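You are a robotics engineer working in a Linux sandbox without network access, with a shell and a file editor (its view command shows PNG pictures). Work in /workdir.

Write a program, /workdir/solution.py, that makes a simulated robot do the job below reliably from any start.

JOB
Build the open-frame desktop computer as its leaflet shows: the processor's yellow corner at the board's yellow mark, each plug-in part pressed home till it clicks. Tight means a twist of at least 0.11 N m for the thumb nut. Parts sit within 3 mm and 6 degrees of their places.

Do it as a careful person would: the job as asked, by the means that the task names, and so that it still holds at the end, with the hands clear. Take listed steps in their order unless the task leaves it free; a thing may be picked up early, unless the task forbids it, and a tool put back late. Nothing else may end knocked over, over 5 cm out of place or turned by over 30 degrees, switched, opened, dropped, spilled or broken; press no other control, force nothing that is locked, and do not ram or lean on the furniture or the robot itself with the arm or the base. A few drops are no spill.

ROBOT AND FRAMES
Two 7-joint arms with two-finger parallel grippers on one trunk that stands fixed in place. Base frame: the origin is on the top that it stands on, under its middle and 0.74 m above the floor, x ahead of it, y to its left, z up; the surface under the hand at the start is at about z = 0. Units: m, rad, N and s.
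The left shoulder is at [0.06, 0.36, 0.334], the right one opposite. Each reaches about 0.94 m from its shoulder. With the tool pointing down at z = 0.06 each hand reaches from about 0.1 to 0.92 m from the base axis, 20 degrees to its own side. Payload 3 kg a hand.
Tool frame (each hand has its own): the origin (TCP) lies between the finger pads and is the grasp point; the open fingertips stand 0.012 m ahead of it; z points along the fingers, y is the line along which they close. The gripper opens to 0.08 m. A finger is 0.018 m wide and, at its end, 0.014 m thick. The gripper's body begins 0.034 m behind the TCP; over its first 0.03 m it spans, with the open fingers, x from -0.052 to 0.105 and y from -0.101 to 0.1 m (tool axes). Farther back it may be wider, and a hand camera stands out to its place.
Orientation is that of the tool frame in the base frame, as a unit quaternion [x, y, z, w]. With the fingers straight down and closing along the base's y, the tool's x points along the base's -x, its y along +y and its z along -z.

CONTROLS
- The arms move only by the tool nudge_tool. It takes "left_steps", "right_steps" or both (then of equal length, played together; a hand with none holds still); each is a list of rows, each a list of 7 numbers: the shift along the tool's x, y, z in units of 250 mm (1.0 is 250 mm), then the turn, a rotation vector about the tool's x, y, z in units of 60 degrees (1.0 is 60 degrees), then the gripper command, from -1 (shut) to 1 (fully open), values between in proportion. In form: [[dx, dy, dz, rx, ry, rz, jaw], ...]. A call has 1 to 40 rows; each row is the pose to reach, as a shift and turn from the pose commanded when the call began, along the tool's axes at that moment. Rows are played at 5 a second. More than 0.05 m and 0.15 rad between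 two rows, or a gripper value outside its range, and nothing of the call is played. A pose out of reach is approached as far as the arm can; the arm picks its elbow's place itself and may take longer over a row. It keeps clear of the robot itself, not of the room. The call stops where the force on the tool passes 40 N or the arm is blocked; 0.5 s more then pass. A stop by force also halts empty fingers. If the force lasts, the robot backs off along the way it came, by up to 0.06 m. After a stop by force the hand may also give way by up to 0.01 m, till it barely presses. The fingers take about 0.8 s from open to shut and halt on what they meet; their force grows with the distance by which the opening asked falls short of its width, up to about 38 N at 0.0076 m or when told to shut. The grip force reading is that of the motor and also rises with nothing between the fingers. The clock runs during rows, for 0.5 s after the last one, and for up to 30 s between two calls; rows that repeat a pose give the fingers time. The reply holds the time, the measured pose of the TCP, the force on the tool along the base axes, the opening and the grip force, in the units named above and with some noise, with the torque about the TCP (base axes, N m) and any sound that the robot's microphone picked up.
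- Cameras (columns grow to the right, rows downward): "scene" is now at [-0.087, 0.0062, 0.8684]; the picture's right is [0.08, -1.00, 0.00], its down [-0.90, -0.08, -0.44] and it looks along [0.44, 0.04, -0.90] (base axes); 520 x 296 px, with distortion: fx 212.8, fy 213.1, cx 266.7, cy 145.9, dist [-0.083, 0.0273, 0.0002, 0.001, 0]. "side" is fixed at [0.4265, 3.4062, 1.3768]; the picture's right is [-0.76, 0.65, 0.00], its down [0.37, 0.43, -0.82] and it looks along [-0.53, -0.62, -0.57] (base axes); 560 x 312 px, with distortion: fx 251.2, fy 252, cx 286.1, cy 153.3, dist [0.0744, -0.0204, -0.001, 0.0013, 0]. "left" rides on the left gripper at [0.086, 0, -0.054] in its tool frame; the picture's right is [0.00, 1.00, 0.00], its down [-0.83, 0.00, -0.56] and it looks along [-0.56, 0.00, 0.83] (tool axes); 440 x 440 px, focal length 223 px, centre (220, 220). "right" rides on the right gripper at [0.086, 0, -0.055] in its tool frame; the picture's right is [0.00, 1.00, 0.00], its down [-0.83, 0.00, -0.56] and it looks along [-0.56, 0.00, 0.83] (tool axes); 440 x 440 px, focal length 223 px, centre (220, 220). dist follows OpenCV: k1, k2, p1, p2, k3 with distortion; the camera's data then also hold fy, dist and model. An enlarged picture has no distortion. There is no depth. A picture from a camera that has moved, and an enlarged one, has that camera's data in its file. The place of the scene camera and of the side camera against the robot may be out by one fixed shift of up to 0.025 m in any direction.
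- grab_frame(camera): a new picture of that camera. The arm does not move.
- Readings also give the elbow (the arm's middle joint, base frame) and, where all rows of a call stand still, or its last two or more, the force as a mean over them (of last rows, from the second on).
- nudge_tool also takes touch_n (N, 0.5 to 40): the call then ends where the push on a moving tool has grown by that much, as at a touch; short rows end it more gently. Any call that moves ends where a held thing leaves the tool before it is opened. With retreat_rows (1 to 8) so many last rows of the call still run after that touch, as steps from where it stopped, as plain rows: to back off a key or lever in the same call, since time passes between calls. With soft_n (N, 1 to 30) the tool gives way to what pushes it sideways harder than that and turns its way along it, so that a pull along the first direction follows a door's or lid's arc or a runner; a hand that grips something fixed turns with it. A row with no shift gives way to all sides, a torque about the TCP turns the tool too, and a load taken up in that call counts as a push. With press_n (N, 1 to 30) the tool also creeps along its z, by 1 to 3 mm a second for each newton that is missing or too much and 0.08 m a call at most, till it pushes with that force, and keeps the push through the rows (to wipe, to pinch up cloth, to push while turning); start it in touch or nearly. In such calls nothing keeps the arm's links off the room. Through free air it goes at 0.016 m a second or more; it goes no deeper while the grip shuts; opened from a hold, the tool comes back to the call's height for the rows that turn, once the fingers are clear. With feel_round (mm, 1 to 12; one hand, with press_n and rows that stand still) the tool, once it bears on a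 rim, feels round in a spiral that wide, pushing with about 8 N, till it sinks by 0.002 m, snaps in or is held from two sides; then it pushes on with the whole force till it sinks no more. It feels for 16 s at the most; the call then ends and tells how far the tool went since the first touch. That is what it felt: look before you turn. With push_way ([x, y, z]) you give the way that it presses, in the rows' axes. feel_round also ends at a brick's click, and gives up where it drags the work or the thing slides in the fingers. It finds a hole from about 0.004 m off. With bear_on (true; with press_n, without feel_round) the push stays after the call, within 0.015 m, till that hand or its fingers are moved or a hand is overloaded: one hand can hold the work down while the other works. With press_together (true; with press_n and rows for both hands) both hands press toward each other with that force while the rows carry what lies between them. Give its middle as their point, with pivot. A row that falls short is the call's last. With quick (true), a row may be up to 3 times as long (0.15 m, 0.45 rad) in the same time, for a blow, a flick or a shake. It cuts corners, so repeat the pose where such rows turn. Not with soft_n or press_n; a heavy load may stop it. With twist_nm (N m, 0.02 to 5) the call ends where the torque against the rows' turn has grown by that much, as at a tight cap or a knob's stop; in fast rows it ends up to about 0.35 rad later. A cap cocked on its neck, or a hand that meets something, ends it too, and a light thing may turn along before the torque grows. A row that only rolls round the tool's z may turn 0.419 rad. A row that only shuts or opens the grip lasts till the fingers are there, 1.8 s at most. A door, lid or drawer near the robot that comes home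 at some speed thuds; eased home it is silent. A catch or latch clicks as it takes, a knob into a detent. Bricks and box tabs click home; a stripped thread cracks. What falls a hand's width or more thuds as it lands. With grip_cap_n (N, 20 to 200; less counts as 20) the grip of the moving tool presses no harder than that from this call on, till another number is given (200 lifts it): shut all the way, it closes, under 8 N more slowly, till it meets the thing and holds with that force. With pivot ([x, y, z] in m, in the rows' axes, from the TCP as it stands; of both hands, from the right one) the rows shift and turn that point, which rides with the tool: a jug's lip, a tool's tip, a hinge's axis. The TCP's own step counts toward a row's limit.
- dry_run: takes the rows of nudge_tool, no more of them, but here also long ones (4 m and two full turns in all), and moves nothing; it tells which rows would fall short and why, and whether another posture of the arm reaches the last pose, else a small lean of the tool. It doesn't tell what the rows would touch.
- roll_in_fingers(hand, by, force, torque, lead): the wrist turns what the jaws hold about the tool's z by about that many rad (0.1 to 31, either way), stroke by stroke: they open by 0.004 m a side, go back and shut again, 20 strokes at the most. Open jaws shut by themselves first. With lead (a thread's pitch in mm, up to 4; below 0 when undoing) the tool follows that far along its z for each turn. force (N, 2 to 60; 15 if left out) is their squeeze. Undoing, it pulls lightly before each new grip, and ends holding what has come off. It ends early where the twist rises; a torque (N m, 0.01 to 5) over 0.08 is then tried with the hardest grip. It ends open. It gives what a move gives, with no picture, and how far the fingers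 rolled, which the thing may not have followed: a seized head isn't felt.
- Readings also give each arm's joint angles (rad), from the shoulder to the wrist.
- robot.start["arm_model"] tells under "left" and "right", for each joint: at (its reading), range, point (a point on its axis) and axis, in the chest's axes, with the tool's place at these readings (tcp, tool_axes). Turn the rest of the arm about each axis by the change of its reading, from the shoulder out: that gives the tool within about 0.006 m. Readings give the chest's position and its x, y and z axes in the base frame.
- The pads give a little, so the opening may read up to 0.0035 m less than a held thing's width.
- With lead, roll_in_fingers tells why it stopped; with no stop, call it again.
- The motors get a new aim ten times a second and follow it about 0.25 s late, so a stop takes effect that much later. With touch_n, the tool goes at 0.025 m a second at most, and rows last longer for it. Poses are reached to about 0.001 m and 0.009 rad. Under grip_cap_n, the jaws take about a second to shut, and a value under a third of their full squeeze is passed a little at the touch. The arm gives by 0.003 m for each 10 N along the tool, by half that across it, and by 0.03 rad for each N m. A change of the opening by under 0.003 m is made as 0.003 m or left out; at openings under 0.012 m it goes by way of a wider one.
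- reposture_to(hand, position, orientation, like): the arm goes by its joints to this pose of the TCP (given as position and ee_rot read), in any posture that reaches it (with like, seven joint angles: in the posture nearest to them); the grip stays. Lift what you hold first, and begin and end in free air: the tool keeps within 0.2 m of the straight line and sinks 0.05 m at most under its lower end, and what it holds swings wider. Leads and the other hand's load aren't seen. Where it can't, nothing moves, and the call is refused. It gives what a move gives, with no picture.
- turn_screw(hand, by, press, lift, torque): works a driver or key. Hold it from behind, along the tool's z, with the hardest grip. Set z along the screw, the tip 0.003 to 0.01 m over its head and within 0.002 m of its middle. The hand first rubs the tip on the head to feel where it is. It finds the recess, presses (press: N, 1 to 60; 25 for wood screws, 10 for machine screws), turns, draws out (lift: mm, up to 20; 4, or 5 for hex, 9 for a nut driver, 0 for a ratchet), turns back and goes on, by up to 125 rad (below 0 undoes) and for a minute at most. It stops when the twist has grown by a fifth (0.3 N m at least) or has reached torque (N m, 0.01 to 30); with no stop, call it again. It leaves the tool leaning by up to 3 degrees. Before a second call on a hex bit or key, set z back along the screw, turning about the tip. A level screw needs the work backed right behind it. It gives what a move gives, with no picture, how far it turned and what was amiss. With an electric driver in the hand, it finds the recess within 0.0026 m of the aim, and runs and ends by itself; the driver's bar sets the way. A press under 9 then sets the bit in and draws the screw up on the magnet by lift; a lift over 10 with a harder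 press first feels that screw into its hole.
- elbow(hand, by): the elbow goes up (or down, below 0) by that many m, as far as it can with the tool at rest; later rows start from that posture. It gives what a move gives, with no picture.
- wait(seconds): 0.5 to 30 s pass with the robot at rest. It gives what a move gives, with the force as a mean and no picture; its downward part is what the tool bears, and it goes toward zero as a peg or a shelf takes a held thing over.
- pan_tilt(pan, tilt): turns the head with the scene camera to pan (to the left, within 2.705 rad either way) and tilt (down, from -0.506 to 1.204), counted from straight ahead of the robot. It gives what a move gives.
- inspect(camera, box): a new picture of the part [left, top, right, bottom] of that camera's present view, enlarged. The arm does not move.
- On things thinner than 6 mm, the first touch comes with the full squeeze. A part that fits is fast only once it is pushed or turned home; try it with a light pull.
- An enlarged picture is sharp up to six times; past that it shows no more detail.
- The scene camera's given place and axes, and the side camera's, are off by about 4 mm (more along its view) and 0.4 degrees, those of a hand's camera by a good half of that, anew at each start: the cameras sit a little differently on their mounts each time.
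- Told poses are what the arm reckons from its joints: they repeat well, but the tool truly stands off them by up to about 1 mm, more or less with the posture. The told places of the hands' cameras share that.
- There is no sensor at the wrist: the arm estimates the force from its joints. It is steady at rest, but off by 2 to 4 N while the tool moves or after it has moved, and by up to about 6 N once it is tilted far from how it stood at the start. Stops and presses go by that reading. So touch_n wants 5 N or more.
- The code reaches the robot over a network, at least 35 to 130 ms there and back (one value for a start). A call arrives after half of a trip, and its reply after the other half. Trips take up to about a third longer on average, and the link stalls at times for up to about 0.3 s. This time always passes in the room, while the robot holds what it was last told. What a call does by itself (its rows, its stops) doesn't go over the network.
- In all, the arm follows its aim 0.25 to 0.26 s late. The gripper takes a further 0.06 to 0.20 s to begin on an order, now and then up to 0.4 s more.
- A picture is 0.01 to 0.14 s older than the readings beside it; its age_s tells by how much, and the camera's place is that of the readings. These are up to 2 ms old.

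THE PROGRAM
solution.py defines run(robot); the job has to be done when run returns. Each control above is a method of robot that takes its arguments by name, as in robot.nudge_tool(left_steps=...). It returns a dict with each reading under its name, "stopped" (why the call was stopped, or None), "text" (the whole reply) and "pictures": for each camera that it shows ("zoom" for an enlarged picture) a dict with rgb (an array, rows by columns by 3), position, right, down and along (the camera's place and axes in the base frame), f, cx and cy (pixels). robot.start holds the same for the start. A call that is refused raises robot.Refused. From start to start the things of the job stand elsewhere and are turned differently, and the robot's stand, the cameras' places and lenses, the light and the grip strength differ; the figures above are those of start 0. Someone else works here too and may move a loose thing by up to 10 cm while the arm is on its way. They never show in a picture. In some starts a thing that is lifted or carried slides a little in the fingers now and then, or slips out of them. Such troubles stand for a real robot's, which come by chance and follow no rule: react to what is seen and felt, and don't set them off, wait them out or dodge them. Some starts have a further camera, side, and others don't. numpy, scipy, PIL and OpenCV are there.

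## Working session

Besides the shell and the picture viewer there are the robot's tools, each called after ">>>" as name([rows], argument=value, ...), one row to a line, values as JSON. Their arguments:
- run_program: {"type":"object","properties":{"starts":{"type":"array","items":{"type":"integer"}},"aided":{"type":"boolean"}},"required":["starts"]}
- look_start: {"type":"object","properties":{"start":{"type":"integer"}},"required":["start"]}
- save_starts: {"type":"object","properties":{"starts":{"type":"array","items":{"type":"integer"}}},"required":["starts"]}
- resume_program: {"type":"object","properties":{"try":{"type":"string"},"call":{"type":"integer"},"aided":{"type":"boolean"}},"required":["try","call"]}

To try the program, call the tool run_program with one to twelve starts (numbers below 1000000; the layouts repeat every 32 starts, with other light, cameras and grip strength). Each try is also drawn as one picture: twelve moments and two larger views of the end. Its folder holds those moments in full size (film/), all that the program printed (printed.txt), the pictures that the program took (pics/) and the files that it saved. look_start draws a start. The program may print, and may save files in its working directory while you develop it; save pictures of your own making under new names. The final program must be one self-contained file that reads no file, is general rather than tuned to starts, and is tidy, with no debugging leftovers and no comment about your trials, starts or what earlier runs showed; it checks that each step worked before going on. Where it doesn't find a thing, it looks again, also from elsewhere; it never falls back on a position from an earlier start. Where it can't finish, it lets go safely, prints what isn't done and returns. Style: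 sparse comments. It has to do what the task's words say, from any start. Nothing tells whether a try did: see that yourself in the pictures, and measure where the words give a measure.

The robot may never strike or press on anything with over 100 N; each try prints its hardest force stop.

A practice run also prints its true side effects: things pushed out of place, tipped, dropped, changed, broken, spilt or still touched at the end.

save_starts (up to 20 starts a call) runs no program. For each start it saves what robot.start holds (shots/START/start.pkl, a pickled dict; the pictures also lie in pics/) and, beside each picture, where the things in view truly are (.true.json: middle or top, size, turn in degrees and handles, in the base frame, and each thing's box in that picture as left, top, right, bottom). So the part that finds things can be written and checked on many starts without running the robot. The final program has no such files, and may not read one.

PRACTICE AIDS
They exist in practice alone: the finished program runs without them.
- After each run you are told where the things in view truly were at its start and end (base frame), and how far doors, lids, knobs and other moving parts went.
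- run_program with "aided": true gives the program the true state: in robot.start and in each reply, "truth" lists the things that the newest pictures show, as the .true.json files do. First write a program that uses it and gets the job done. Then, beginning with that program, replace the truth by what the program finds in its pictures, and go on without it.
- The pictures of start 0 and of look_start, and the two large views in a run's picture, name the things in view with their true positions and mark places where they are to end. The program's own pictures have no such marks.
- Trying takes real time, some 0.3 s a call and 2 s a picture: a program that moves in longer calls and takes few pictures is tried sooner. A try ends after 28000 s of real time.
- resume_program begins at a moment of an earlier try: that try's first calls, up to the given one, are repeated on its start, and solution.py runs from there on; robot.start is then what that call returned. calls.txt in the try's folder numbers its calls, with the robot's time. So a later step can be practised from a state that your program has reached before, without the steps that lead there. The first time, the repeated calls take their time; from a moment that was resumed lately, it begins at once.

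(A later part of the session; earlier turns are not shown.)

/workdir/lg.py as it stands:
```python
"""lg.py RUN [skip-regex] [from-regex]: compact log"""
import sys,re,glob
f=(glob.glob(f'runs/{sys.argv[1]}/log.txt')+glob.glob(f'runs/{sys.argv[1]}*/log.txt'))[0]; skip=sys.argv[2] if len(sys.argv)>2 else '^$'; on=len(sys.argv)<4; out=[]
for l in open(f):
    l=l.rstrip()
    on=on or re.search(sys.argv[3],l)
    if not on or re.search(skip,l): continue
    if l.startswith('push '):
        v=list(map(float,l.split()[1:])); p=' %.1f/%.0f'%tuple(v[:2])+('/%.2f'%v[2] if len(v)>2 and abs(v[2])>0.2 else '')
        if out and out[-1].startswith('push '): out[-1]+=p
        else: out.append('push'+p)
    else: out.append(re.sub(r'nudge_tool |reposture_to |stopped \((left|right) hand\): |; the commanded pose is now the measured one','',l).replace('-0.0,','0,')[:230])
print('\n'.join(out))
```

```bash
cd /workdir && cat dev/p5_bench.py dev/p2_stray.py
```

```text
# ---------------------------------------------------------------- what is where

# How many there are of each loose part, and the score with which one usually shows.
LOOSE = {CARD: (1, 0.8), FAN: (1, 0.9), DRIVE: (1, 1.0), PAD: (1, 0.8), PROCESSOR: (1, 1.05), SINK: (1, 0.95),
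         BUTTON: (1, 0.8), NUT: (4, 1.15), SPACER: (4, 1.15)}


class Thing:
    """A part at a pose; it rides with the thing or arm that it is `on`."""

    def __init__(self, part, T, on=None):
        self.part, self.local, self.on = part, T, on
        self.fitted, self.doubtful, self.origin = False, False, T

    @property
    def T(self):
        return self.local if self.on is None else self.on.T @ self.local

    @property
    def middle(self):
        return apply(self.T, self.part.shape.middle)

    @property
    def points(self):
        return apply(self.T, self.part.shape.points)

    def put(self, T, on):
        self.local, self.on = rigid(T if on is None else inv(on.T) @ T), on


class Bench:
    def __init__(self, robot):
        self.robot, self.things, self.room, self.clicks, self.sweeps = robot, [], [], 0, 0
        self.refused, self.barren = [], []  # tool poses that came to nothing; places where a part only seemed to be
        self.arms = [Arm(robot, side, self) for side in ('left', 'right')]
        self.arms[0].other, self.arms[1].other = self.arms[::-1]
        self.bounds = np.array([(-120.0, -760.0), (760.0, 760.0)])
        self.frame = self.board = self.holder = None

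    def add(self, part, T, on=None):
        self.things.append(Thing(part, T, on))
        return self.things[-1]

    def standing(self, *but):
        return [(thing.part.shape, thing.T) for thing in self.things if thing not in but and not isinstance(thing.on, Arm)]

    def walls(self):
        return [(Shape([box(*np.outer(half, (-1, 1)).ravel(), 'any')], 1e4), T) for T, half in self.room]

    def boxes(self):
        return [(T @ pose(*shape.middle), shape.half) for shape, T in self.standing() if shape not in (LEAFLET.shape, FOOTING.shape)]

    def dress(self, views, *but):
        """Tells the views what stands in them, leaving out what is to be looked for."""
        for view in views:
            view.others = self.standing(*but, *view.moving) + [pair for key, pair in view.moving.items() if key not in but]
        return views

    def use(self, arm):
        if not arm.other.held:
            arm.other.park()

    # ---- the first look round

    def head_view(self, frame):
        picture = self.robot.inspect(camera='scene', box=frame)['pictures']['zoom']
        return View(picture, camera_pose(picture))

    def overview(self):
        """The head camera gives the walls and the three big things."""
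        self.room = [(pose(1200, 0, 0), np.array([560, 2000, 2000])), (pose(0, -1020, 0), np.array([2000, 500, 2000]))]
        for arm in self.arms:
            arm.calibrate()
        self.add(FOOTING, pose())
        for pan, tilt in (0, 1.05), (0.12, 0.95), (-0.12, 1.15):
            self.robot.pan_tilt(pan=pan, tilt=tilt)
            near, wide = self.head_view([105, 70, 415, 246]), self.head_view([40, 0, 480, 250])
            found = {part: self.big_thing(part, near) for part in (FRAME, BOARD, STOCKED)}
            leaflet = search(LEAFLET.shape, [pose(540, 0, 0, rz=-90)], [wide], grid((160, 260, 0), 6),
                             (8, 8, 15, 0.5, 0.5, 1), 'any', 6)
            log('overview', [(p.name, round(s, 2), show(T)) for p, (s, T) in found.items()], leaflet.score, show(leaflet.T))  #dbg
            if min(score for score, _ in found.values()) > 0.35 and leaflet.score > 0.45:
                break
        else:
            raise Trouble('the frame, the board, the card holder or the leaflet was not found')
        wide.others = [(LEAFLET.shape, leaflet.T)]
        mat = search(MAT.shape, [shifted(leaflet.T, 180)], [wide], grid((60, 60, 0), 6), (8, 8, 15, 0.1, 0.1, 0.5), 'any', 6)
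        self.frame, self.board = self.add(FRAME, found[FRAME][1]), self.add(BOARD, found[BOARD][1])
        self.holder = self.add(HOLDER, found[STOCKED][1])
        for part, T in IN_HOLDER:
            self.add(part, T, self.holder)
        self.leaflet = self.add(LEAFLET, pose(*leaflet.T[:2, 3], rz=-90))
        self.mat = pose(*mat.T[:2, 3])
        self.furnish()

    def big_thing(self, part, view):
        sight = Sight(view)
        T = TopView(sight, 5, self.bounds).matches(part, pose(), 1)[0][1]
        T[2, 3] = BOARD_ON_STAND if part is BOARD else 0
        fits = [refine(part.shape, T @ pose(rz=turn), [view], (8, 8, 0.1, 0.1, 0.1, 3), 'table', reach=(6, 4, 3, 2))
                for turn in (0, 90, 180, 270)]
        return max(((fit.score + 0.5 * sight.painted(part.shape, fit.T)[0], fit.T) for fit in fits), key=lambda pair: pair[0])

    def furnish(self):
        """The walls stand behind the leaflet and along the mat's right edge; the bench's far left is taken."""
        foot, y = self.leaflet.T[0, 3], self.mat[1, 3]
        self.room = [(pose(foot + 675, 0, 0), np.array([500, 2000, 2000])), (pose(0, y - 1122, 0), np.array([2000, 500, 2000])),
                     (pose(0, y + 1120, 0), np.array([2000, 500, 200])),
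                     (pose(*self.leaflet.T[:2, 3], ry=27) @ pose(60, 0, 148), np.array([62, 212, 152]))]
        self.bounds = np.array([(-60, y - 630), (foot + 180, y + 610)])

    def shift_all(self, x, y):
        for thing in self.frame, self.board, self.holder, self.leaflet:
            thing.put(shifted(thing.T, x, y), None)
        self.mat = shifted(self.mat, x, y)
        self.furnish()

    def sweep(self):
        """Pictures from above that cover the bench, each time from other places."""
        (x0, y0), (x1, y1) = self.bounds
        views, phase, self.sweeps = [], self.sweeps, self.sweeps + 1
        for arm in self.arms:
            self.use(arm)
            side = np.sign(arm.home[1, 3])
            rows = [y for y in np.linspace(y0 + 150, y1 - 150, 5 + phase % 2) if y * side > 0]
            for k, y in enumerate(sorted(rows, key=abs)):
                for x in np.linspace(x0 + 170, x1 - 230, 2 + phase % 2)[::1 if k % 2 else -1]:
                    for pull in 0.4, 0.6, 0.8:
                        eye = np.r_[(1 - pull) * np.array([x, y]) + pull * np.array([340, 250 * side]), 470 - 40 * (phase % 3)]
                        if arm.go(hand_looking(eye, (x, y, 0), 25 * (phase % 3 and (-1) ** phase))):
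                            views.append(arm.look(2.0))
                            break
        return views

    def look_down(self, place, height=430.0, span=200.0, turn=0.0, aside=(0, 0)):
        """A picture from above that takes in `span` round the place."""
        for arm in sorted(self.arms, key=lambda arm: abs(norm(arm.chain.points[0, :2] - place[:2]) - 400)):
            self.use(arm)
            for pull in 0.1, 0.35, 0.6, 0.85:
                eye = np.r_[(1 - pull) * place[:2] + pull * np.array([340, 0.55 * arm.home[1, 3]]) + aside, height]
                if arm.go(hand_looking(eye, place, turn)):
                    return [arm.look(np.clip(0.98 * norm(eye - place) / span, 1, 6))]
        return []

    def survey(self):
        views = self.dress(self.look_down(self.frame.middle), self.frame)
        fit = search(FRAME.shape, [self.frame.T], views, grid((39, 39, 0), 3), (5, 5, 0.1, 0.05, 0.05, 2), 'table', 3)
        if fit.score > 0.4:
            self.shift_all(*(fit.T[:2, 3] - self.frame.T[:2, 3]))
        views = self.sweep()
        for thing, shape in (self.frame, FRAME.shape), (self.board, BOARD.shape), (self.holder, STOCKED.shape):
            self.dress(views, thing, *(t for t in self.things if t.on is thing))
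            fit = search(shape, [thing.T], views, grid((15, 15, 0), 3), (5, 5, 0.1, 0.05, 0.05, 2), 'table', 3)
            log('survey', thing.part.name, round(fit.score, 2), show(fit.T), show(thing.T))  #dbg
            thing.put(fit.T, None)
        self.add(REST, shifted(self.board.T, z=-self.board.T[2, 3]))
        leads = {part: [] for part in LOOSE}
        for phase, share in enumerate((0.82, 0.78, 0.66)):
            if self.missing():
                self.gather(self.sweep() if phase else views, leads, share)

    def missing(self):
        return [part for part, (count, _) in LOOSE.items() if sum(thing.part is part for thing in self.things) < count]

    def gather(self, views, leads, share):
        """Adds the loose parts that show with that share of their usual score, the big ones first."""
        tops = [TopView(Sight(view), 2, self.bounds) for view in self.dress(views)]
        for part in self.missing():
            leads[part] += [lead for top in tops for lead in spot(top, part, part.rests)]
            for score, T in sorted(leads[part], key=lambda lead: -lead[0]):
                if score > share * LOOSE[part][1] and part in self.missing() and self.vacant(part, apply(T, part.shape.middle)):
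                    self.add(part, T)
                    log('found', part.name, round(score, 2), show(T))  #dbg

    def vacant(self, part, middle):
        for thing in self.things:
            if thing.part.body is not None and thing.part is not BOARD or thing.part is PAD and part is not PROCESSOR:
                above = apply(inv(thing.T), (*middle[:2], thing.middle[2]))
                if (np.abs(above - thing.part.shape.middle) < thing.part.shape.half + 3).all():
                    return False
        return not self.on_leaflet(middle)

    def on_leaflet(self, place):
        return place[0] > self.leaflet.T[0, 3] - 2 and abs(place[1] - self.leaflet.T[1, 3]) < 212

    # ---- looking again

    def look_round(self, place, span):
        height = place[2] + np.clip(1.5 * span, 230, 430)
        return self.dress([view for turn in (0, 120, 240)
                           for view in self.look_down(place, height, span, 0, 0.4 * height * pose(rz=turn + 60)[:2, 0])])

    def likely(self, part, T):
        middle = apply(T, part.shape.middle)
        on_robot = part in DRAB and FOOTING.shape.distance(middle[None])[0] < 0.8 * part.shape.half.min() + 8 * (part is BUTTON)
        return 0.0 if on_robot or self.on_leaflet(middle) else 0.8 ** sum(norm(middle - place) < 20 for place in self.barren)

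    def leads(self, relief, views, part):
        """The few likeliest poses of a missing part: by its outline if it has little colour, and by its paints."""
        found, traces = [], [Trace(view, part) for view in views]
        if part in DRAB or part is PROCESSOR:
            for top in [TopView(Sight(view), 2.5, self.bounds) for view in views]:
                found += [(2 * score - 1, T) for score, T in spot(top, part, ANY_WAY)]
        found += [settle(relief, traces, part, place, part.radius / 2 + 8, 400)[0] for place in traces_on(relief, traces, part)]
        found = [(score * self.likely(part, T) ** 3, T) for score, T in found]
        found.sort(key=lambda lead: -lead[0])
        log('leads', part.name, *[np.r_[10 * score, apply(T, part.shape.middle), tilt_of(T)] for score, T in found[:6]])  #dbg
        return [T for score, T in found if score > max(0.1, 0.4 * found[0][0])]

    def seek(self, part, place=None, hints=()):
        """Looks for a part that is missing: at the poses `hints`, round the place where it was last, then everywhere."""
        relief, tried, leads = Relief(self.standing(), self.bounds), [], list(hints)
        for look in range(0 if place is not None else 3, 6):
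            if look:
                views = self.look_round(np.r_[place[:2], 20], 50 + 120 * look) if look < 3 else self.dress(self.sweep())
                dump('seek', self.robot, views, part.shape, pose(), pose())  #dbg
                leads = self.leads(relief, views, part)
            middles, count = [apply(T, part.shape.middle) for T in leads], len(tried)
            for middle in middles:
                if len(tried) < count + 3 and all(norm(middle - other) > 15 for _, _, other in tried):
                    views = self.look_round(middle, part.radius + 55)
                    guesses = [T for T, other in zip(leads, middles) if norm(middle - other) < 25][:4]
                    score, T = pin_down(relief, views, part, middle, guesses)
                    tried.append((score and score * self.likely(part, T), T, middle if look else middle + 99))
                    dump('pin', self.robot, views, part.shape, np.array(guesses), tried[-1][1])  #dbg
                    if tried[-1][0] > 0.8:
                        break
            score, T, _ = max(tried, key=lambda option: option[0], default=(0, None, None))
            if score > 0.8 - 0.15 * min(look, 1) - 0.03 * look:
                log('FOUND', part.name, score, show(T), apply(T, part.shape.middle))  #dbg
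                thing = self.add(part, T @ overturned(part) if part.turns == 0 and T[2, 2] < 0 else T)
                thing.doubtful = score < 0.9
                return thing
        raise Trouble(f'the {part.name} was not found')

    def find_base(self, base):
        """Looks for the frame, the board or the holder when it is not where it was; tells how far it has moved."""
        for arm in self.arms:
            arm.park()
        for turn in 0, 50, -50:
            views = self.dress(self.look_down(base.middle, 430, 260, turn), base, *(t for t in self.things if t.on is base))
            guesses = [turned(base.T, base.middle, rz=angle) for angle in range(-30, 31, 3)]
            fit = search(base.part.shape, guesses, views, grid((112, 112, 0), 4), (5, 5, 0.1, 0, 0, 2), 'table', 4)
            log('find base', fit.score, show(fit.T))  #dbg
            if fit.score > 0.3:
                moved = sum(gap(base.T, fit.T))
                base.put(fit.T, base.on)
                return moved
        raise Trouble(f'the {base.part.name} was not found')


# ---------------------------------------------------------------- finding a part that may lie any way up

class Relief:
    """The heights of the known things, on a grid over the bench."""
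    GRAIN = 2.0

    def __init__(self, things, bounds):
        self.origin = bounds[0]
        x, y = np.meshgrid(*(np.arange(a, b, self.GRAIN) for a, b in bounds.T), indexing='ij')
        self.points = np.stack([x, y, 0 * x], -1)
        for shape, T in things:
            corners = apply(T, shape.points)[:, :2]
            under = ((self.points[..., :2] > corners.min(0)) & (self.points[..., :2] < corners.max(0))).all(-1)
            eye = np.r_[corners.mean(0), 1e5]
            rays = unit(self.points[under] * (1, 1, 0) - eye)
            far = shape.cast(apply(inv(T), eye), rays @ T[:3, :3])[0]
            self.points[under, 2] = np.maximum(self.points[under, 2], eye[2] + rays[:, 2] * far)
        self.heights = cv2.erode(self.points[..., 2].astype(np.float32), np.ones((3, 3)))

    def gap(self, P):
        """How far each set of points could sink."""
        i, j = np.moveaxis(np.round((P[..., :2] - self.origin) / self.GRAIN).astype(int), -1, 0)
        return (P[..., 2] - self.heights[i.clip(0, len(self.heights) - 1), j.clip(0, self.heights.shape[1] - 1)]).min(-1)


@functools.lru_cache(None)
def skin(part):
    """Points spread over the part, from its middle, with their paints and their normals scaled by area."""
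    half, rows = part.shape.half, []
    counts = np.ceil(2 * half / np.sqrt(half @ np.roll(half, 1) / 28)).astype(int).clip(2)
    for axis, side in itertools.product(range(3), (-1, 1)):
        cuts = [(2 * np.arange(n) + 1 - n) / n * h if k != axis else [0] for k, (n, h) in enumerate(zip(counts, half))]
        way, cell = side * np.eye(3)[axis], np.delete(2 * half / counts, axis).prod()
        rays = unit(np.array(list(itertools.product(*cuts))) - 1e5 * way)
        far, paint, _ = part.shape.cast(part.shape.middle + 1e5 * way, rays)
        rows += [np.r_[1e5 * way + d * ray, cell * way, p] for d, ray, p in zip(far, rays, paint) if np.isfinite(d)]
    rows = np.array(rows, np.float32)
    return rows[:, :3], rows[:, 3:6], rows[:, 6].astype(int)


class Trace:
    """Where in a view each of a part's paints shows better than the known things explain."""

    def __init__(self, view, part):
        sight, self.view = Sight(view), view
        uv = np.stack(np.meshgrid(*(np.arange(0, n, 2.0) for n in view.size)), -1)
        tones, under = sight.at(uv)
        under = np.where(KNOWN[under], under, PAINTS.index('black'))
        other = np.min([np.where(cv2.dilate(np.uint8(under == p), np.ones((5, 5))), paint_distance(tones, p), 6)
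                        for p in np.unique(under)], 0)
        self.far = sight.far[sight.cell(uv)]
        self.maps = np.zeros((len(PAINTS), *under.shape), np.float32)
        for p in np.unique(part.shape.paint[KNOWN[part.shape.paint]]):
            self.maps[p] = np.clip((other - paint_distance(tones, p)) / 4, -1, 1) * min(1.0, 0.4 + norm(TONES[p, 1:]))
        if FINS in part.shape.paint:
            self.maps[FINS] = 0.6 * cv2.morphologyEx(np.float32(likeness(tones, FINS, under)), cv2.MORPH_OPEN, np.ones((8, 8)))

    def cells(self, P):
        """The points' places in the maps, and whether they are in sight."""
        uv = self.view.project(P)
        j, i = np.moveaxis((uv / 2 + 0.5).astype(int).clip(0, np.array(self.far.shape[::-1]) - 1), -1, 0)
        return i, j, self.view.inside(uv) & (norm(P - self.view.T[:3, 3], axis=-1) < self.far[i, j] + 6)


def traces_on(relief, traces, part):
    """The places where the part's paints show most."""
    P = relief.points + (0, 0, 1.5 * part.shape.half.min())
    total, count = np.zeros(P.shape[:2]), 0.7
    for trace in traces:
        i, j, seen = trace.cells(P)
        total, count = total + seen * trace.maps.max(0)[i, j], count + seen
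    size = int(np.sort(part.shape.half)[1] / relief.GRAIN) * 2 + 1
    heat = cv2.GaussianBlur(total / count * (P[..., 2] < 110), (0, 0), size / 3)
    tops = np.argwhere(heat >= cv2.dilate(heat, np.ones((2 * size + 1, 2 * size + 1))))
    return [P[i, j] for i, j in sorted(tops, key=lambda ij: -heat[ij[0], ij[1]])[:6] if heat[i, j] > 0.25 * heat.max()]


def shown(traces, part, R, middles):
    """How well the part's paints show if it is turned by each of R about each of these middles."""
    points, normals, paints = skin(part)
    P, total = points @ R.transpose(0, 2, 1) + middles[:, None], 0.0
    for trace in traces:
        i, j, seen = trace.cells(P)
        area = np.maximum(0, (unit(trace.view.T[:3, 3] - middles)[:, None] @ R)[:, 0] @ normals.T)
        total += (seen * area * trace.maps[paints, i, j]).sum(1)
    return total / (np.abs(normals).sum() / 6 * max(1, len(traces)))


def settle(relief, traces, part, place, reach, count=1500):
    """Lets many poses round the place compete; gives the best for each way up as (score, pose)."""
    traces = [trace for trace in traces if trace.cells(place + (0, 0, 20))[2]][:4]
    rng, lying = np.random.default_rng(0), Rotation.from_matrix([T[:3, :3] for T in ANY_WAY])

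    def judged(turns, spots):
        R = turns.as_matrix().astype(np.float32)
        middles = spots - np.outer(relief.gap(skin(part)[0] @ R.transpose(0, 2, 1) + spots[:, None] * (1, 1, 0)), (0, 0, 1))
        unlikely = 0.006 * np.abs(spots[:, 2]) + 0.03 * (1 - np.abs(R[:, 2]).max(1)) ** 0.5
        return shown(traces, part, R, middles) - unlikely, middles

    turns = Rotation.from_rotvec(np.outer(rng.uniform(0, 7, 3 * count), (0, 0, 1))) * lying[rng.integers(6, size=3 * count)]
    turns = Rotation.from_rotvec(rng.normal(size=(3 * count, 3)) * rng.choice((0, 0.3), (3 * count, 1))) * turns
    spots = np.r_[place[:2], 0] + rng.normal(size=(3 * count, 3)) * (reach / 2, reach / 2, 0)
    for spread in 0.2 * 0.72 ** np.arange(8):
        scores, _ = judged(turns, spots)
        ups = (turns.as_matrix()[:, 2] @ lying.as_matrix()[:, 2].T).argmax(1)
        best = np.concatenate([ids[np.argsort(-scores[ids])[:int(100 * spread) + 2]] for ids in map(np.flatnonzero, ups == np.c_[:6])])
        heirs, noise = np.resize(best, count), rng.normal(size=(count, 6)) * spread * (np.c_[:count] >= len(best))
        noise *= rng.random((count, 6)) < 0.6
        turns = Rotation.from_rotvec(noise[:, :3] * min(2, 35 / part.radius + 0.4)) * turns[heirs]
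        spots = spots[heirs] + noise[:, 3:] * (20 + part.radius / 4)
    turns, spots = turns[:len(best)], spots[:len(best)]
    (scores, middles), found = judged(turns, spots), []
    for k in np.argsort(-scores):
        T = pose(*middles[k]) @ twist(np.r_[0, 0, 0, turns[k].as_rotvec(degrees=True)]) @ pose(*-part.shape.middle)
        if all(T[2, :3] @ other[2, :3] < 0.9 for _, other in found):
            found.append((scores[k], T))
    return found


def flattened(relief, part, T):
    """The pose next to T in which the part lies level on what is under it."""
    middle, up = apply(T, part.shape.middle), np.eye(3)[np.abs(T[2, :3]).argmax()] * np.sign(T[2, :3])
    if part.turns == 0 and abs(T[2, 2]) < 0.7:
        up = unit(T[2, :3] * (1, 1, 0))
    turn = Rotation.align_vectors([(0, 0, 1)], [T[:3, :3] @ up])[0].as_rotvec(degrees=True)
    T = pose(*middle) @ twist(np.r_[0, 0, 0, turn]) @ pose(*-middle) @ T
    return shifted(T, z=-relief.gap(apply(T, np.vstack([part.shape.points, part.shape.middle + skin(part)[0]]))))


def pin_down(relief, views, part, place, hints=()):
    """The part's pose from close views of the place, with a score; `hints` are poses that it may well have."""
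    traces, starts, options = [Trace(view, part) for view in views], [], []
    found = settle(relief, traces, part, place, 6 + part.radius / 3)
    for guess in [T for score, T in found[:4] if score > 0.5 * found[0][0]]:
        for T in [guess] + [guess @ turn for turn in part.rivals if (guess @ turn)[2, :3] @ guess[2, :3] > 0.7]:
            level = flattened(relief, part, T)
            starts.append((T, (3, 3, 0), (3, 3, 3, 6, 6, 5), 0))
            if near(level @ pose(*part.shape.middle), T @ pose(*part.shape.middle), 7, 25):
                starts.append((level, (3, 3, 0), (3, 3, 0.4, 0, 0, 5), 0.06))
    starts += [(T, (6, 6, 6), (3, 3, 3, 2, 2, 3), 0.04) for T in hints]
    for T, spans, free, bonus in starts:
        middle, spin = apply(T, part.shape.middle), min(5.0, 130 / part.radius)
        guesses = [turned(T, middle, rz=k * spin) for k in range(-3, 4) if part.turns or abs(T[2, 2]) < 0.9 or k == 0]
        fit = search(part.shape, guesses, views, grid(spans, 1.5), free, 'table', 1.6, pose(*middle))
        paints = shown(traces, part, fit.T[None, :3, :3], apply(fit.T, [part.shape.middle]))[0]
        paints = max(paints, 0.3) if part in DRAB else paints
        options.append((fit.score + bonus + 0.5 * paints - 0.3 * off_colour(part.shape, fit.T, views), fit.T))
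        log('    option', paints, fit.score, options[-1][0], bonus, show(fit.T))  #dbg
    return max(options, key=lambda option: option[0], default=(0, None))
```

```bash
cd /workdir && cat dev/p6_grip.py; grep -n "def search" -A45 dev/p1_fit.py
```

```text
# ---------------------------------------------------------------- choosing a grip

DOWN = np.array([0, 0, -1.0])
NUT_OPENING = 19.5
PAD_FACE = np.array([(x, 0, z) for x in np.arange(-8.5, 9) for z in np.arange(-9.875, 12, 0.25)])


class Seat:
    """Where a part belongs on its `base`. It meets the base `mouth` above there, and may be let go from `stands` down."""

    def __init__(self, part, base, place, mouth, stands=0.0):
        self.part, self.base, self.local, self.mouth, self.stands = part, base, pose(*place), mouth, stands
        self.clicks = part not in (SPACER, BOARD, NUT, PROCESSOR)

    @property
    def T(self):
        return self.base.T @ self.local


class Grip:
    """The tool's pose in the part's frame; the fingertips reach `depth` past the face that they come from."""

    def __init__(self, T, width, depth=0.0, cost=0.0, rough=False):
        self.T, self.width, self.depth, self.cost, self.rough = T, width, depth, cost, rough


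@functools.lru_cache(None)
def grips(part, way, tilts=(0,)):
    """Grips that come along `way`, one of the part's axes; the best come first."""
    way, found = np.array(way), []
    down = np.abs(way).argmax()
    for across, sign, whole in itertools.product({0, 1, 2} - {down}, (1, -1), (False, True)):
        body = part.body.copy()
        if whole:
            body[across] = part.shape.points[:, across].min(), part.shape.points[:, across].max()
        size, middle = body[:, 1] - body[:, 0], body.mean(1)
        repeated = down == 2 and (part.turns != 1 and sign < 0 or part.turns in (0, 4) and across == 0)
        repeated |= whole and (way[2] < 0 or np.abs(body - part.body).max() < 2)
        if size[across] > 68 or repeated or (part is BUTTON and across == 2):
            continue
        T = np.eye(4)
        T[:3, 1], T[:3, 2] = sign * np.eye(3)[across], way
        T[:3, 0] = np.cross(T[:3, 1], T[:3, 2])
        length = size[3 - down - across]
        depths = {min(d, size[down] - 0.3) for d in (3.3, 4.5, 5.5, 6.5, 8, 11, 14, 18, 22)}
        offsets = np.linspace(-1, 1, 11) * max(length / 2 - 9, length / 2 + 4 if length < 45 else 0)
        if part.turns == 0 and across != 2:
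            depths, offsets = (depths, [0]) if down == 2 else ([size[down] - 0.3], offsets)
        pads = [grid((8, 0, 9), 1) + (0, side * (size[across] / 2 - 0.8), 3) for side in (-1, 1)]
        for depth, offset, tilt in itertools.product(depths, offsets, tilts):
            G = T.copy()
            G[:3, 3] = middle + way * (depth - size[down] / 2) + offset * T[:3, 0]
            G = G @ pose(ry=tilt) @ pose(z=-12)
            overlap, under = min(1, (length / 2 + 9 - abs(offset)) / min(18, length)), apply(G, PAD_FACE)
            area = ((under > body[:, 0]) & (under < body[:, 1])).all(1).mean() * 18 * 22
            cost = (16 * min(18, length) / (area + 1) + 2 * (1 - overlap) + abs(offset) / 20 + abs(tilt) / 12
                    + size[across] / 100)
            if (cost < 16 and clearance(finger_shape(round(size[across]) + 2), G, [(part.shape, pose())]) > 0
                    and (not whole or all(part.shape.distance(apply(G, pad)).min() < 0 for pad in pads))):
                found.append(Grip(G, size[across], depth, cost + whole))
    return sorted(found, key=lambda grip: grip.cost)


def equals(part, T):
    """The poses that leave the part looking as it does at T."""
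    return [T @ pose(rz=turn) for turn in np.arange(0, 360, 360 / (part.turns or 36))]


def room_for(tool, opening, things):
    """How far the hand keeps off the things, the bench and the zone that the robot guards round its arms' feet."""
    hand = hand_shape(round(2 * opening) / 2)
    palm = apply(tool, hand.samples[hand.samples[:, 2] < -33, :3])[:, :2] - SHOULDERS[int(tool[1, 3] < 0)]
    room = min(norm(palm, axis=1).min() - 103, 0.8 + apply(tool, hand.points)[:, 2].min())
    return room if room < 0 else min(room, clearance(hand, tool, things))


def hidden(tool, things):
    """Does anything stand between the hand's camera and its fingertips?"""
    eye = (tool @ MOUNT)[:3, 3]
    sight = apply(tool, (0, 0, 8)) - eye
    return any(shape.cast(apply(inv(T), eye), unit(sight)[None] @ T[:3, :3])[0][0] < norm(sight) - 3 for shape, T in things)


def tightness(room):
    return np.inf if room < 0.3 else 1.5 / (room + 0.3)


def awkward(tool):
    return 0.1 * (1 + tool[0, 0])


def loosened(width):
    return max(12.0, width + 4)


def screwing(tool, seat):
    return hand_down(*seat.T[:2, 3], seat.T[2, 3] + 16.5, yaw_of(tool) + 180)


def nut_hold(aside, lean):
    """Leans the hand about its fingertips and sets the pads' middle aside from the nut's."""
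    return pose(aside, 0, 12, ry=lean) @ pose(z=-12)


class Plan:
    """`arm` takes the thing with `grip`; with a `second` grip it then hands it to the other arm."""

    def __init__(self, cost=np.inf, arm=None, grip=None, opening=None, tool=None, second=None):
        self.cost, self.arm, self.grip, self.opening, self.tool, self.second = cost, arm, grip, opening, tool, second


class Planner:
    """Weighs grips on one thing; `slack` is how much tighter than planned a seat may turn out."""

    def __init__(self, bench, thing, slack=0.0, without=()):
        self.bench, self.thing, self.slack = bench, thing, slack
        self.efforts, self.rooms, self.known_seconds = {}, {}, {}
        self.things = bench.standing(thing, *without) + bench.walls()[:2]

    def effort(self, arm, T):
        key = arm, tuple(np.round(T[:3, 3] / 30)), tuple(np.round(T[:3, :3].ravel() * 3))
        if key not in self.efforts:
            space = Space(arm.chain, self.bench.room, [], ())
            self.efforts[key] = 0.4 * arm.posture(T, space, False, abs(T[2, 2]) < 0.8)[0]
        return self.efforts[key] + self.refusals(arm, T)

    def refusals(self, arm, T):
        return sum(2 * near(S, T, 15, 181) + 7 * near(S, T, 6, 20) for other, S in self.bench.refused if other is arm)

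    def taking(self, tool, grip):
        """The cost of taking the thing with the tool there, and how far to open for it."""
        options = []
        for extra in 16, 10, 6:
            opening = max(12, min(80, grip.width + extra))
            room = room_for(tool, opening, self.things)
            options.append((tightness(room) + 4 / extra, opening))
            if room > 3:
                break
        cost, opening = min(options)
        return cost + (np.isfinite(cost) and hidden(tool, self.things)), opening

    def setting(self, tool, grip, seat):
        """The cost of setting the thing down with the tool there, and how far above its seat to let go."""
        if seat.part is NUT:
            upright = screwing(tool, seat)
            cost = tightness(room_for(shifted(tool, z=4), 20, self.things) + self.slack) + 4 * hidden(upright, self.things)
            return cost + (np.isfinite(cost) and 60 / (np.ptp(self.arc(upright)) + 1)), 0.0
        options = [(np.inf, 0.0)]
        for rise in np.unique(np.linspace(0, seat.stands, 3)):
            above = shifted(tool, z=rise)
            room = min(room_for(above, opening, self.things) for opening in (grip.width, loosened(grip.width)))
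            options.append((tightness(room if room > 0.3 else min(0.3, room + self.slack)) + (0.7 + rise / 3 if rise else 0), rise))
            if room > 2:
                break
        return min(options)

    def arc(self, tool, hold=(0, 0)):
        """How far the hand can roll either way round a nut."""
        def free(angle):
            key = round(yaw_of(tool @ pose(rz=angle)) / 2), hold
            if key not in self.rooms:
                self.rooms[key] = room_for(tool @ pose(rz=angle) @ nut_hold(*hold), NUT_OPENING, self.things)
            return self.rooms[key] > 0.5
        return np.array([way * len(list(itertools.takewhile(free, way * np.arange(1, 25)))) for way in (-2, 2)])

    def endings(self, grip, seat):
        return [(*self.setting(T @ grip.T, grip, seat), T @ grip.T) for T in equals(seat.part, seat.T)]

    def easiest(self, arm, options):
        """Of (cost, extra, tool) options, the best once the arm's effort is counted."""
        best = np.inf, None, None
        for cost, extra, tool in sorted(options, key=lambda option: option[0] + awkward(option[2])):
            if cost + awkward(tool) >= best[0]:
                break
            best = min(best, (cost + awkward(tool) + self.effort(arm, tool), extra, tool), key=lambda option: option[0])
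        return best

    def direct(self, seat):
        """One hand takes the thing from above and sets it in."""
        part, best = self.thing.part, Plan()
        for grip in grips(part, tuple(DOWN), (0, -15, 15)) if self.thing.T[2, 2] > 0.7 else ():
            if grip.cost + 0.7 >= best.cost:
                break
            ends = self.endings(grip, seat)
            if grip.cost + min(end[0] for end in ends) + 0.4 >= best.cost:
                continue
            starts = [(*self.taking(T @ grip.T, grip), T @ grip.T) for T in equals(part, self.thing.T)]
            for arm in self.bench.arms:
                start, end = self.easiest(arm, starts), self.easiest(arm, ends)
                if grip.cost + start[0] + end[0] < best.cost:
                    best = Plan(grip.cost + start[0] + end[0], arm, grip, *start[1:])
        return best

    def seconds(self, seat, arm):
        """The best few grips with which that arm can set the thing in, each with its cost."""
        if arm not in self.known_seconds:
            found = []
            for grip in grips(seat.part, tuple(DOWN)):
                if found and grip.cost > found[0][0] + 1.2:
                    break
                cost = grip.cost + self.easiest(arm, self.endings(grip, seat))[0]
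                found = sorted(found + [(cost, grip)], key=lambda pair: pair[0])
            self.known_seconds[arm] = [(cost, grip) for cost, grip in found[:30] if np.isfinite(cost)]
        return self.known_seconds[arm]

    def least(self, seat, *arms):
        """What it costs to set the thing in with the best of these arms, wherever it is taken from."""
        return min([cost for arm in arms for cost, _ in self.seconds(seat, arm)], default=np.inf)

    def relayed(self, seat):
        """One hand takes the thing as it lies and hands it to the other."""
        part, best = self.thing.part, Plan()
        for arm in self.bench.arms:
            seconds = self.seconds(seat, arm.other)
            for T in equals(part, self.thing.T) if seconds else ():
                way = np.round(DOWN @ T[:3, :3] * 0.62)
                if DOWN @ T[:3, :3] @ way < (0.8 if part.turns else 0.99):
                    continue
                for grip in grips(part, tuple(way), (0, -15, 15, -30, 30)):
                    if grip.cost + seconds[0][0] + 0.8 >= best.cost:
                        break
                    cost, opening = self.taking(T @ grip.T, grip)
                    cost += grip.cost
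                    for more, second in seconds:
                        if cost + more >= best.cost:
                            break
                        total = cost + more + tightness(between(grip, second))
                        if total < best.cost and total + self.effort(arm, T @ grip.T) < best.cost:
                            best = Plan(total + self.effort(arm, T @ grip.T), arm, grip, opening, T @ grip.T, second)
        return best

    def pinch(self, v):
        """Judges a pinch given by yaw, lean, roll and a shift from the thing's middle: (cost, (grip, opening), tool)."""
        thing = self.thing
        tool = hand_down(*thing.middle, *v[:2]) @ pose(rx=v[2]) @ pose(v[3], 0, v[5])
        P = apply(inv(tool) @ thing.T, thing.part.shape.samples[:, :3])
        P = P[(np.abs(P[:, 0]) < 9) & (P[:, 2] < 12)]
        if len(P) < 4 or P[:, 2].min() < -26 or not 3 < np.ptp(P[:, 1]) < 72:
            return np.inf, None, None
        width, middle = np.ptp(P[:, 1]), (P[:, 1].max() + P[:, 1].min()) / 2
        ends = [P[side * (P[:, 1] - middle) > width / 2 - 0.5] for side in (-1, 1)]
        hold = min(np.minimum(9 - np.abs(end[:, 0]), 12 - end[:, 2]).max() for end in ends)
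        aside = np.sign(v[4]) * np.clip(abs(v[4]) - 25, 0, 38 - width / 2)
        tool, opening = tool @ pose(y=middle + aside), np.clip(width + 2 * abs(aside) + 9, 12, 80)
        skew = 1 - np.abs(tool[:3, 1] @ thing.T[:3, :3]).max() if thing.part.turns else 0
        cost = 8 / (hold + 0.01) + 20 * skew + abs(v[1]) / 40 + abs(v[2]) / 15 + abs(v[3]) / 40 + (abs(middle) + abs(aside)) / 6
        if cost < 25:
            wrist = np.array([apply(tool, (0, 0, -back)) for back in (130, 190, 250, 310)])
            free = min([ball_distance(wrist, STAND).min() - 20] + [box_distance(wrist, *b).min() for b in self.bench.room]) - 55
            room = min(room_for(tool, jaw, self.things) for jaw in np.linspace(opening, width, 2 + int(abs(aside) / 6)))
            cost += min(tightness(room), 30 - room) + max(0, 10 - free) / 5
        else:
            cost += 60
        return cost, (Grip(inv(thing.T) @ tool, width, 18 - P[:, 2].min(), rough=True), opening), tool

    def rough(self):
        """Any pinch by which the thing can be carried to a roomier place."""
        rng, reach = np.random.default_rng(len(self.bench.refused)), self.thing.part.radius
        low, high = np.array([(-180, -35, -25, -reach - 6, -60, -reach / 2 - 12), (180, 60, 25, reach + 6, 60, 6)])
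        seeds = rng.uniform(low, high, (2500, 6))
        seeds[:, 1:3] *= rng.random((2500, 2)) < (0.7, 0.3)
        options = []
        for v in sorted(seeds, key=lambda v: self.pinch(v)[0])[:24]:
            best = self.pinch(v)
            for spread in 0.97 ** np.arange(70):
                step = rng.normal(size=6) * spread * (12, 12, 8, 5, 15, 3) * (rng.random(6) < 0.5)
                trial = self.pinch(v + step)
                v, best = (v + step, trial) if trial[0] < best[0] else (v, best)
            options += [best] * int(best[0] < 30)
        log('pinches', np.array([option[0] for option in options]))  #dbg
        (cost, extra, tool), arm = min(((self.easiest(arm, options), arm) for arm in self.bench.arms), key=lambda pair: pair[0][0])
        return Plan() if tool is None else Plan(cost, arm, *extra, tool)


def between(first, second):
    """The room between two hands that hold one part."""
    least = 6.0
    for a, b in (first.width, second.width + 10), (loosened(first.width) + 2, second.width):
        least = min(least, clearance(hand_shape(round(a)), first.T, [(hand_shape(round(b)), second.T)]))
        if least < 0.3:
            break
    return least


309:def search(shape, guesses, views, shifts, free, ground='any', grain=1.0, frame=None, tries=3):
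310-    """Tries each guess at each shift and refines the best few."""
311-    ranked = []
312-    for T in guesses:
313-        scores = scan(shape, T, views, shifts, ground, grain)
314-        for _ in range(max(1, tries // len(guesses))):
315-            best = shifts[scores.argmax()]
316-            ranked.append((scores.max(), shifted(T, *best)))
317-            scores[norm(shifts[:, :2] - best[:2], axis=1) < 1.5 * grain] = 0
318-    ranked.sort(key=lambda pair: -pair[0])
319-    reach = tuple(r for r in (4.0, 2.5) if r < 1.6 * grain) + (1.5, 0.8, 0.5, 0.4)
320-    fits = [refine(shape, T, views, free, ground, frame, reach) for score, T in ranked[:tries] if score > 0.5 * ranked[0][0]]
321-    return max(fits, key=lambda fit: fit.score)
322-
323-
```

```bash
cd /workdir && python3 lg.py 038_start6 'option|^found' 'checkpoint 3 ' | cut -c1-220 | head -120
```

```text
== checkpoint 3 call 1640 t 2863.1 real 2016
pinches 2.1,1.7,1.8,1.8,2.5,1.8,1.7,1.7,2.4,5.8,2.5,1.9,3.2,6.4,2.2,1.8,1.8,2.5,3.9,2.7,4.8,2.5,5.0,3.0
excess inf 5 rough 1.95
plan power button 1.95 left grip -0.1,9.7,22.9,178.4,86.6,89.2 depth 16.34 open 24.93 376.3,-169.4,17.6,179.2,-3.4,87.8 None
  rivals [(np.float64(0.56), np.float64(0.4)), (np.float64(0.55), np.float64(0.4))]
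locate power button 0.56 0.4 381.8,-150.0,6.6,89.7,0,-1.0 moved 4.7,-3.6,-1.2,-0.3,0,1.2
  rivals [(np.float64(0.59), np.float64(0.32)), (np.float64(0.68), np.float64(0.33))]
locate power button 0.68 0.33 381.7,-149.7,8.4,6.0,-89.7,82.9 moved -0.1,0.4,1.7,-1.6,-89.9,0.4
room -93.61
plan power button 11.31 left grip 15.5,0.0,18.4,0.0,-90.0,0.0 depth 4.5 open 32.0 381.3,-168.0,24.0,180.0,-0.3,-91.1 -7.2,0.0,25.0,180.0,0.0,180.0
  rivals [(np.float64(0.46), np.float64(0.32)), (np.float64(0.44), np.float64(0.32))]
locate power button 0.46 0.32 381.1,-150.9,9.0,8.9,-89.8,81.2 moved -0.3,-1.2,0.6,0.1,0.0,1.1
  rivals [(np.float64(0.47), np.float64(0.44)), (np.float64(0.42), np.float64(0.37))]
locate power button 0.47 0.44 381.4,-150.4,9.0,2.8,-89.8,86.4 moved 0.1,0.4,0.1,0,0,-0.9
room 2.19
width 14.9 for 16.0 N 44.4 0.7,-0.1,-1.7
regard power button 0.26 0.6,0.2,0.2,0.0 0.3 -0.3,0.1,0.7,-0.0
regard power button 0.26 0.6,0.2,0.2,0.0 0.35 -1.9,0.2,-1.8,12.7
PUT DOWN power button
#1669 {} z 99.4 F 0.1,0.0,-0.2 Mz 0.06 w 0.0 the held thing left the tool
LOST power button 226.7,32.8,81.6,-75.6,-79.4,94.0
leads power button 3.4,240.6,234.7,7.9,90.0 2.4,240.6,234.7,7.9,90.0 2.2,240.7,234.7,7.9,90.0 1.8,240.7,234.7,7.9,90.0 1.4,237.0,235.1,13.2,104.8 0.9,195.9,-205.3,11.5,23.8
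FOUND power button 0.76 248.3,249.1,7.7,122.6,90.0,0.0 241.5,238.3,7.7
plan power button 9.12 right grip 6.0,0.0,6.4,0.0,-90.0,0.0 depth 14 open 32.0 244.9,243.7,13.7,-180.0,0,-122.6 0.0,0.0,29.5,180.0,0.0,180.0
  rivals [(np.float64(0.75), np.float64(0.29)), (np.float64(0.67), np.float64(0.29))]
locate power button 0.75 0.29 246.9,249.1,9.6,176.3,-90.0,-119.1 moved -1.5,0,1.9,0.0,0,-0.2
  rivals [(np.float64(0.58), np.float64(0.28)), (np.float64(0.55), np.float64(0.29))]
locate power button 0.58 0.28 247.0,249.1,8.8,39.8,-89.9,17.9 moved 0.2,0.0,-0.9,-0.1,0.1,0.5
room 3.54
width 15.2 for 16.0 N 44.6 0.3,0.3,0.2
regard power button 0.57 0.0,0.0,0.2,-0.0 0.57 -0.2,0,0.3,-0.0
meetings 0.6,0.8,0.9,1.0,1.1,1.1,1.2,1.2,1.3,1.3,1.4,1.4,1.7,1.8,1.9,1.9,1.9,2.0,2.1,2.1,2.2,2.2,2.2,2.4,2.5,2.5,2.8,3.6,4.1,inf
regard power button 0.58 -0.6,0.0,0.0,-0.0 0.61 -1.4,0,0.8,0.0
locate power button 0.84 0.34 440.5,-1.0,335.4,-4.0,-34.3,-27.9 moved -5.7,3.7,6.7,-0.7,-1.8,0.2
locate power button 0.42 0.38 440.8,0.1,336.0,-2.1,-34.8,-27.4 moved -0.1,0.7,0.6,1.2,-1.2,1.6
room 6.0
width 0.0 for 16.0 N 30.6 -0.4,0.2,0.3
MISSED -0.4,0.2,0.3,-0.1,-0.1,-0.2
meetings 0.8,0.9,1.1,1.1,1.2,1.2,1.3,1.3,1.3,1.4,1.5,1.9,1.9,2.0,2.0,2.1,2.1,2.2,2.2,2.5,2.5,2.6,2.6,2.8,2.9,2.9,2.9,3.3,5.3
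regard power button 0.23 0.2,-0.4,0.1,-0.0 0.23 0.8,-0.5,-0.6,-0.0
regard power button 0.23 0.2,-0.4,0.1,-0.0 0.63 -11.5,0.0,1.0,7.4 SLID
PUT DOWN power button
#1737 {'touch_n': 6} z 15.6 F 2.0,0.5,1.1 Mz -0.17 w 15.2 stopped in row 9 (right hand): TOUCH (on line)
LOST power button 512.9,160.4,7.3,-3.2,-85.0,3.8
FOUND power button 0.94 515.2,158.8,8.1,-177.8,90.0,0.0 502.5,159.3,8.1
plan power button 9.14 right grip 6.0,0.0,6.4,0.0,-90.0,0.0 depth 14 open 32.0 508.8,159.1,14.1,-180.0,0.0,177.8 0.0,0.0,29.5,180.0,0.0,180.0
  rivals [(np.float64(0.81), np.float64(0.23)), (np.float64(0.72), np.float64(0.23))]
locate power button 0.81 0.23 513.2,159.9,8.5,-166.8,-90.0,164.5 moved -2.0,1.1,0.4,0,0,-0.1
  rivals [(np.float64(0.52), np.float64(0.23)), (np.float64(0.46), np.float64(0.24))]
locate power button 0.52 0.23 513.2,159.9,8.5,-83.8,-89.9,82.7 moved 0,-0.2,0,-0.1,0.0,1.1
room 3.24
width 15.2 for 16.0 N 44.4 -0.4,-0.1,0.1
regard power button 0.65 -0.5,0.2,0,-0.0 0.64 -0.3,0.2,-0.1,-0.0
meetings 0.6,0.8,0.9,1.0,1.0,1.1,1.2,1.2,1.2,1.3,1.3,1.4,1.8,1.9,1.9,1.9,1.9,2.0,2.1,2.1,2.2,2.3,2.5,2.6,2.6,2.8,3.6,5.2,inf,inf
regard power button 0.6 -0.3,-0.2,0.1,0.0 0.62 -0.7,-0.2,0.4,0.0
locate power button 0.8 0.35 440.1,-0.5,336.7,-4.0,-34.0,-27.4 moved -6.0,3.8,7.2,-0.8,-1.5,0.5
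locate power button 0.45 0.38 440.1,-0.5,336.7,-3.6,-34.1,-28.1 moved 0.0,0.0,0.0,0.3,-0.3,-0.4
room 6.0
width 0.0 for 16.0 N 33.9 -0.1,-0.1,0.1
MISSED -0.3,0,-0.2,0.1,-0.3,-0.2
meetings 0.9,1.1,1.2,1.2,1.3,1.3,1.3,1.4,1.4,1.4,1.5,1.5,1.6,1.6,1.7,1.8,1.9,1.9,2.1,2.2,2.3,2.4,2.5,2.5,2.5,2.6,3.3,5.3,7.9
regard power button 0.09 0,0.2,0.0,-0.0 0.09 -0.5,0.2,0.3,-0.0
regard power button 0.09 0,0.2,0.0,-0.0 0.68 -12.7,0.3,0.4,2.4 SLID
PUT DOWN power button
#1796 {'touch_n': 6} z 16.6 F 1.7,0.0,0.7 Mz -0.21 w 14.9 stopped in row 9 (right hand): TOUCH (on line)
LOST power button 512.8,159.8,8.4,-0.2,-89.2,-0.5
FOUND power button 0.87 514.8,159.5,8.3,126.6,-88.4,-127.7 502.1,159.7,8.1
plan power button 9.26 right grip 6.0,0.0,6.4,0.0,-90.0,0.0 depth 14 open 32.0 508.3,159.4,14.2,178.7,1.0,178.9 0.0,0.0,29.5,180.0,0.0,180.0
  rivals [(np.float64(0.71), np.float64(0.25)), (np.float64(0.69), np.float64(0.26))]
locate power button 0.71 0.25 512.9,160.5,8.0,120.9,-88.5,-122.1 moved -1.9,1.1,-0.3,0.0,0.2,-0.1
  rivals [(np.float64(0.68), np.float64(0.24)), (np.float64(0.65), np.float64(0.25))]
locate power button 0.68 0.24 512.7,160.4,9.2,117.7,-88.6,-118.9 moved -0.1,-0.1,1.2,-0.1,0.1,-0.1
room 3.18
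width 15.2 for 16.0 N 44.8 0.1,-0.1,-0.3
regard power button 0.66 -0.4,0.1,0.1,0.0 0.65 -0.3,0.1,0.1,0.0
meetings 0.8,1.0,1.1,1.1,1.3,1.4,1.6,1.8,1.9,1.9,2.0,2.0,2.1,2.1,2.2,2.6,2.7,2.7,2.8,2.8,2.8,3.3,3.4,3.6,4.0,4.6,5.2,inf,inf,inf
regard power button 0.54 0.3,0,0.1,-0.0 0.6 -2.5,-0.2,2.8,0.0
locate power button 0.85 0.2 439.6,-0.7,335.1,-21.6,-35.4,-43.4 moved -2.0,7.5,4.8,-0.8,-0.5,0.1
locate power button 0.44 0.31 438.8,0.2,336.6,-22.9,-35.7,-43.6 moved -0.6,1.0,1.4,-1.0,0.5,-0.9
room 6.0
width 0.0 for 16.0 N 34.1 -0.4,0.1,-0.2
MISSED -0.4,0.1,-0.2,0.1,0.2,0.1
meetings 0.8,0.8,1.1,1.3,1.3,1.5,1.5,1.6,1.7,1.7,1.7,1.8,1.9,2.1,2.2,2.2,2.4,2.5,2.6,2.7,2.8,3.4,4.6,5.3,6.0,inf,inf,inf,inf
regard power button 0.09 -0.3,0,-0.1,0.0 0.12 0.0,-0.2,1.2,-0.0
regard power button 0.09 -0.3,0,-0.1,0.0 0.65 -11.5,-0.9,-0.6,3.8 SLID
meetings 0.7,0.8,0.9,0.9,1.0,1.0,1.1,1.1,1.2,1.2,1.2,1.4,1.4,1.5,1.5,1.5,1.6,1.6,1.7,1.7,1.8,1.9,1.9,2.0,2.1,2.1,2.1,2.4,3.4,4.2
regard power button 0.63 -0.2,0,0.1,-0.0 0.63 -0.3,0.0,0.2,-0.0
locate power button 0.82 0.23 381.6,1.6,277.3,10.0,-7.5,-92.3 moved -0.7,2.8,10.4,-3.0,-0.8,-0.5
locate power button 0.42 0.4 381.7,0.6,274.0,9.2,-8.5,-92.5 moved 0.3,-0.7,-3.3,-0.9,0.8,-0.2
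room 6.0
width 0.0 for 16.0 N 34.4 0.1,-0.2,0.1
MISSED 0.1,-0.2,0.1,-0.2,0.3,-0.1
meetings 0.8,0.8,0.9,1.1,1.1,1.3,1.3,1.4,1.5,1.6,1.6,1.7,1.8,1.8,2.1,2.1,2.1,2.1,2.2,2.3,2.4,2.5,2.6,2.6,3.5,3.7,4.2,6.0,inf,inf
regard power button 0.15 -0.1,-0.6,-0.1,0.0 0.18 -0.5,-0.6,-0.5,-0.0
regard power button 0.15 -0.1,-0.6,-0.1,0.0 0.64 -7.6,-0.9,-0.1,4.8 SLID
PUT DOWN power button
#1875 {'touch_n': 6} z 16.8 F 1.8,0.2,0.1 Mz -0.2 w 14.9 stopped in row 9 (right hand): TOUCH (on line)
LOST power button 512.7,159.3,8.4,26.0,-86.6,-28.7
FOUND power button 0.85 515.4,159.0,7.5,-178.3,90.0,0.0 502.6,159.4,7.5
plan power button 9.24 right grip 6.0,0.0,6.4,0.0,-90.0,0.0 depth 14 open 32.0 509.0,159.2,13.5,-180.0,0.0,178.3 0.0,0.0,29.5,180.0,0.0,180.0
  rivals [(np.float64(0.79), np.float64(0.24)), (np.float64(0.71), np.float64(0.25))]
locate power button 0.79 0.24 513.4,160.0,8.1,149.7,-90.0,-151.4 moved -2.0,1.0,0.6,0.0,0,0.0
  rivals [(np.float64(0.68), np.float64(0.23)), (np.float64(0.63), np.float64(0.24))]
locate power button 0.68 0.23 513.3,160.0,9.2,97.1,-89.9,-98.6 moved -0.1,-0.1,1.1,0.1,0,0.3
room 3.95
width 15.2 for 16.0 N 43.7 -0.2,-0.3,-0.3
regard power button 0.65 -0.2,0.1,0.2,-0.0 0.65 -0.3,0.1,0.3,-0.0
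meetings 0.6,0.8,0.9,1.0,1.1,1.2,1.2,1.2,1.3,1.4,1.4,1.8,1.9,1.9,1.9,1.9,2.0,2.0,2.1,2.1,2.2,2.3,2.5,2.6,2.6,2.8,3.6,4.1,inf,inf
regard power button 0.58 -0.1,-0.2,-0.1,0.0 0.58 0.3,-0.2,-0.6,0.0
locate power button 0.82 0.33 439.7,-0.1,336.8,-3.9,-33.0,-27.9 moved -5.8,3.8,7.3,-0.3,-0.8,0.1
locate power button 0.43 0.37 439.0,-0.8,337.4,-6.5,-33.4,-27.4 moved -0.5,-0.2,0.5,-2.0,0.7,-0.9
room 6.0
width 0.0 for 16.0 N 34.3 0.4,0.1,-0.3
MISSED 0.4,0.1,-0.3,0.2,0.0,-0.0
meetings 0.9,1.1,1.1,1.2,1.2,1.3,1.3,1.5,1.6,1.8,1.9,1.9,2.0,2.1,2.2,2.2,2.4,2.5,2.6,2.6,2.9,2.9,3.3,3.4,3.7,inf,inf,inf,inf
regard power button 0.15 -0.1,0.2,0,-0.0 0.14 0.5,0.3,-1.0,0.0
regard power button 0.15 -0.1,0.2,0,-0.0 0.66 -11.5,0.3,0.6,5.0 SLID
meetings 0.9,0.9,0.9,1.0,1.0,1.1,1.2,1.2,1.2,1.3,1.4,1.5,1.5,1.5,1.5,1.6,1.6,1.7,1.9,1.9,2.0,2.0,2.2,2.5,2.5,3.0,3.0,4.2,4.3,inf
regard power button 0.6 0.0,0,0,-0.0 0.62 0.9,-0.1,-1.0,-0.0
locate power button 0.82 0.23 381.0,-1.6,338.4,-7.3,-41.5,-89.7 moved 2.7,6.1,8.1,-4.7,-1.3,1.8
```

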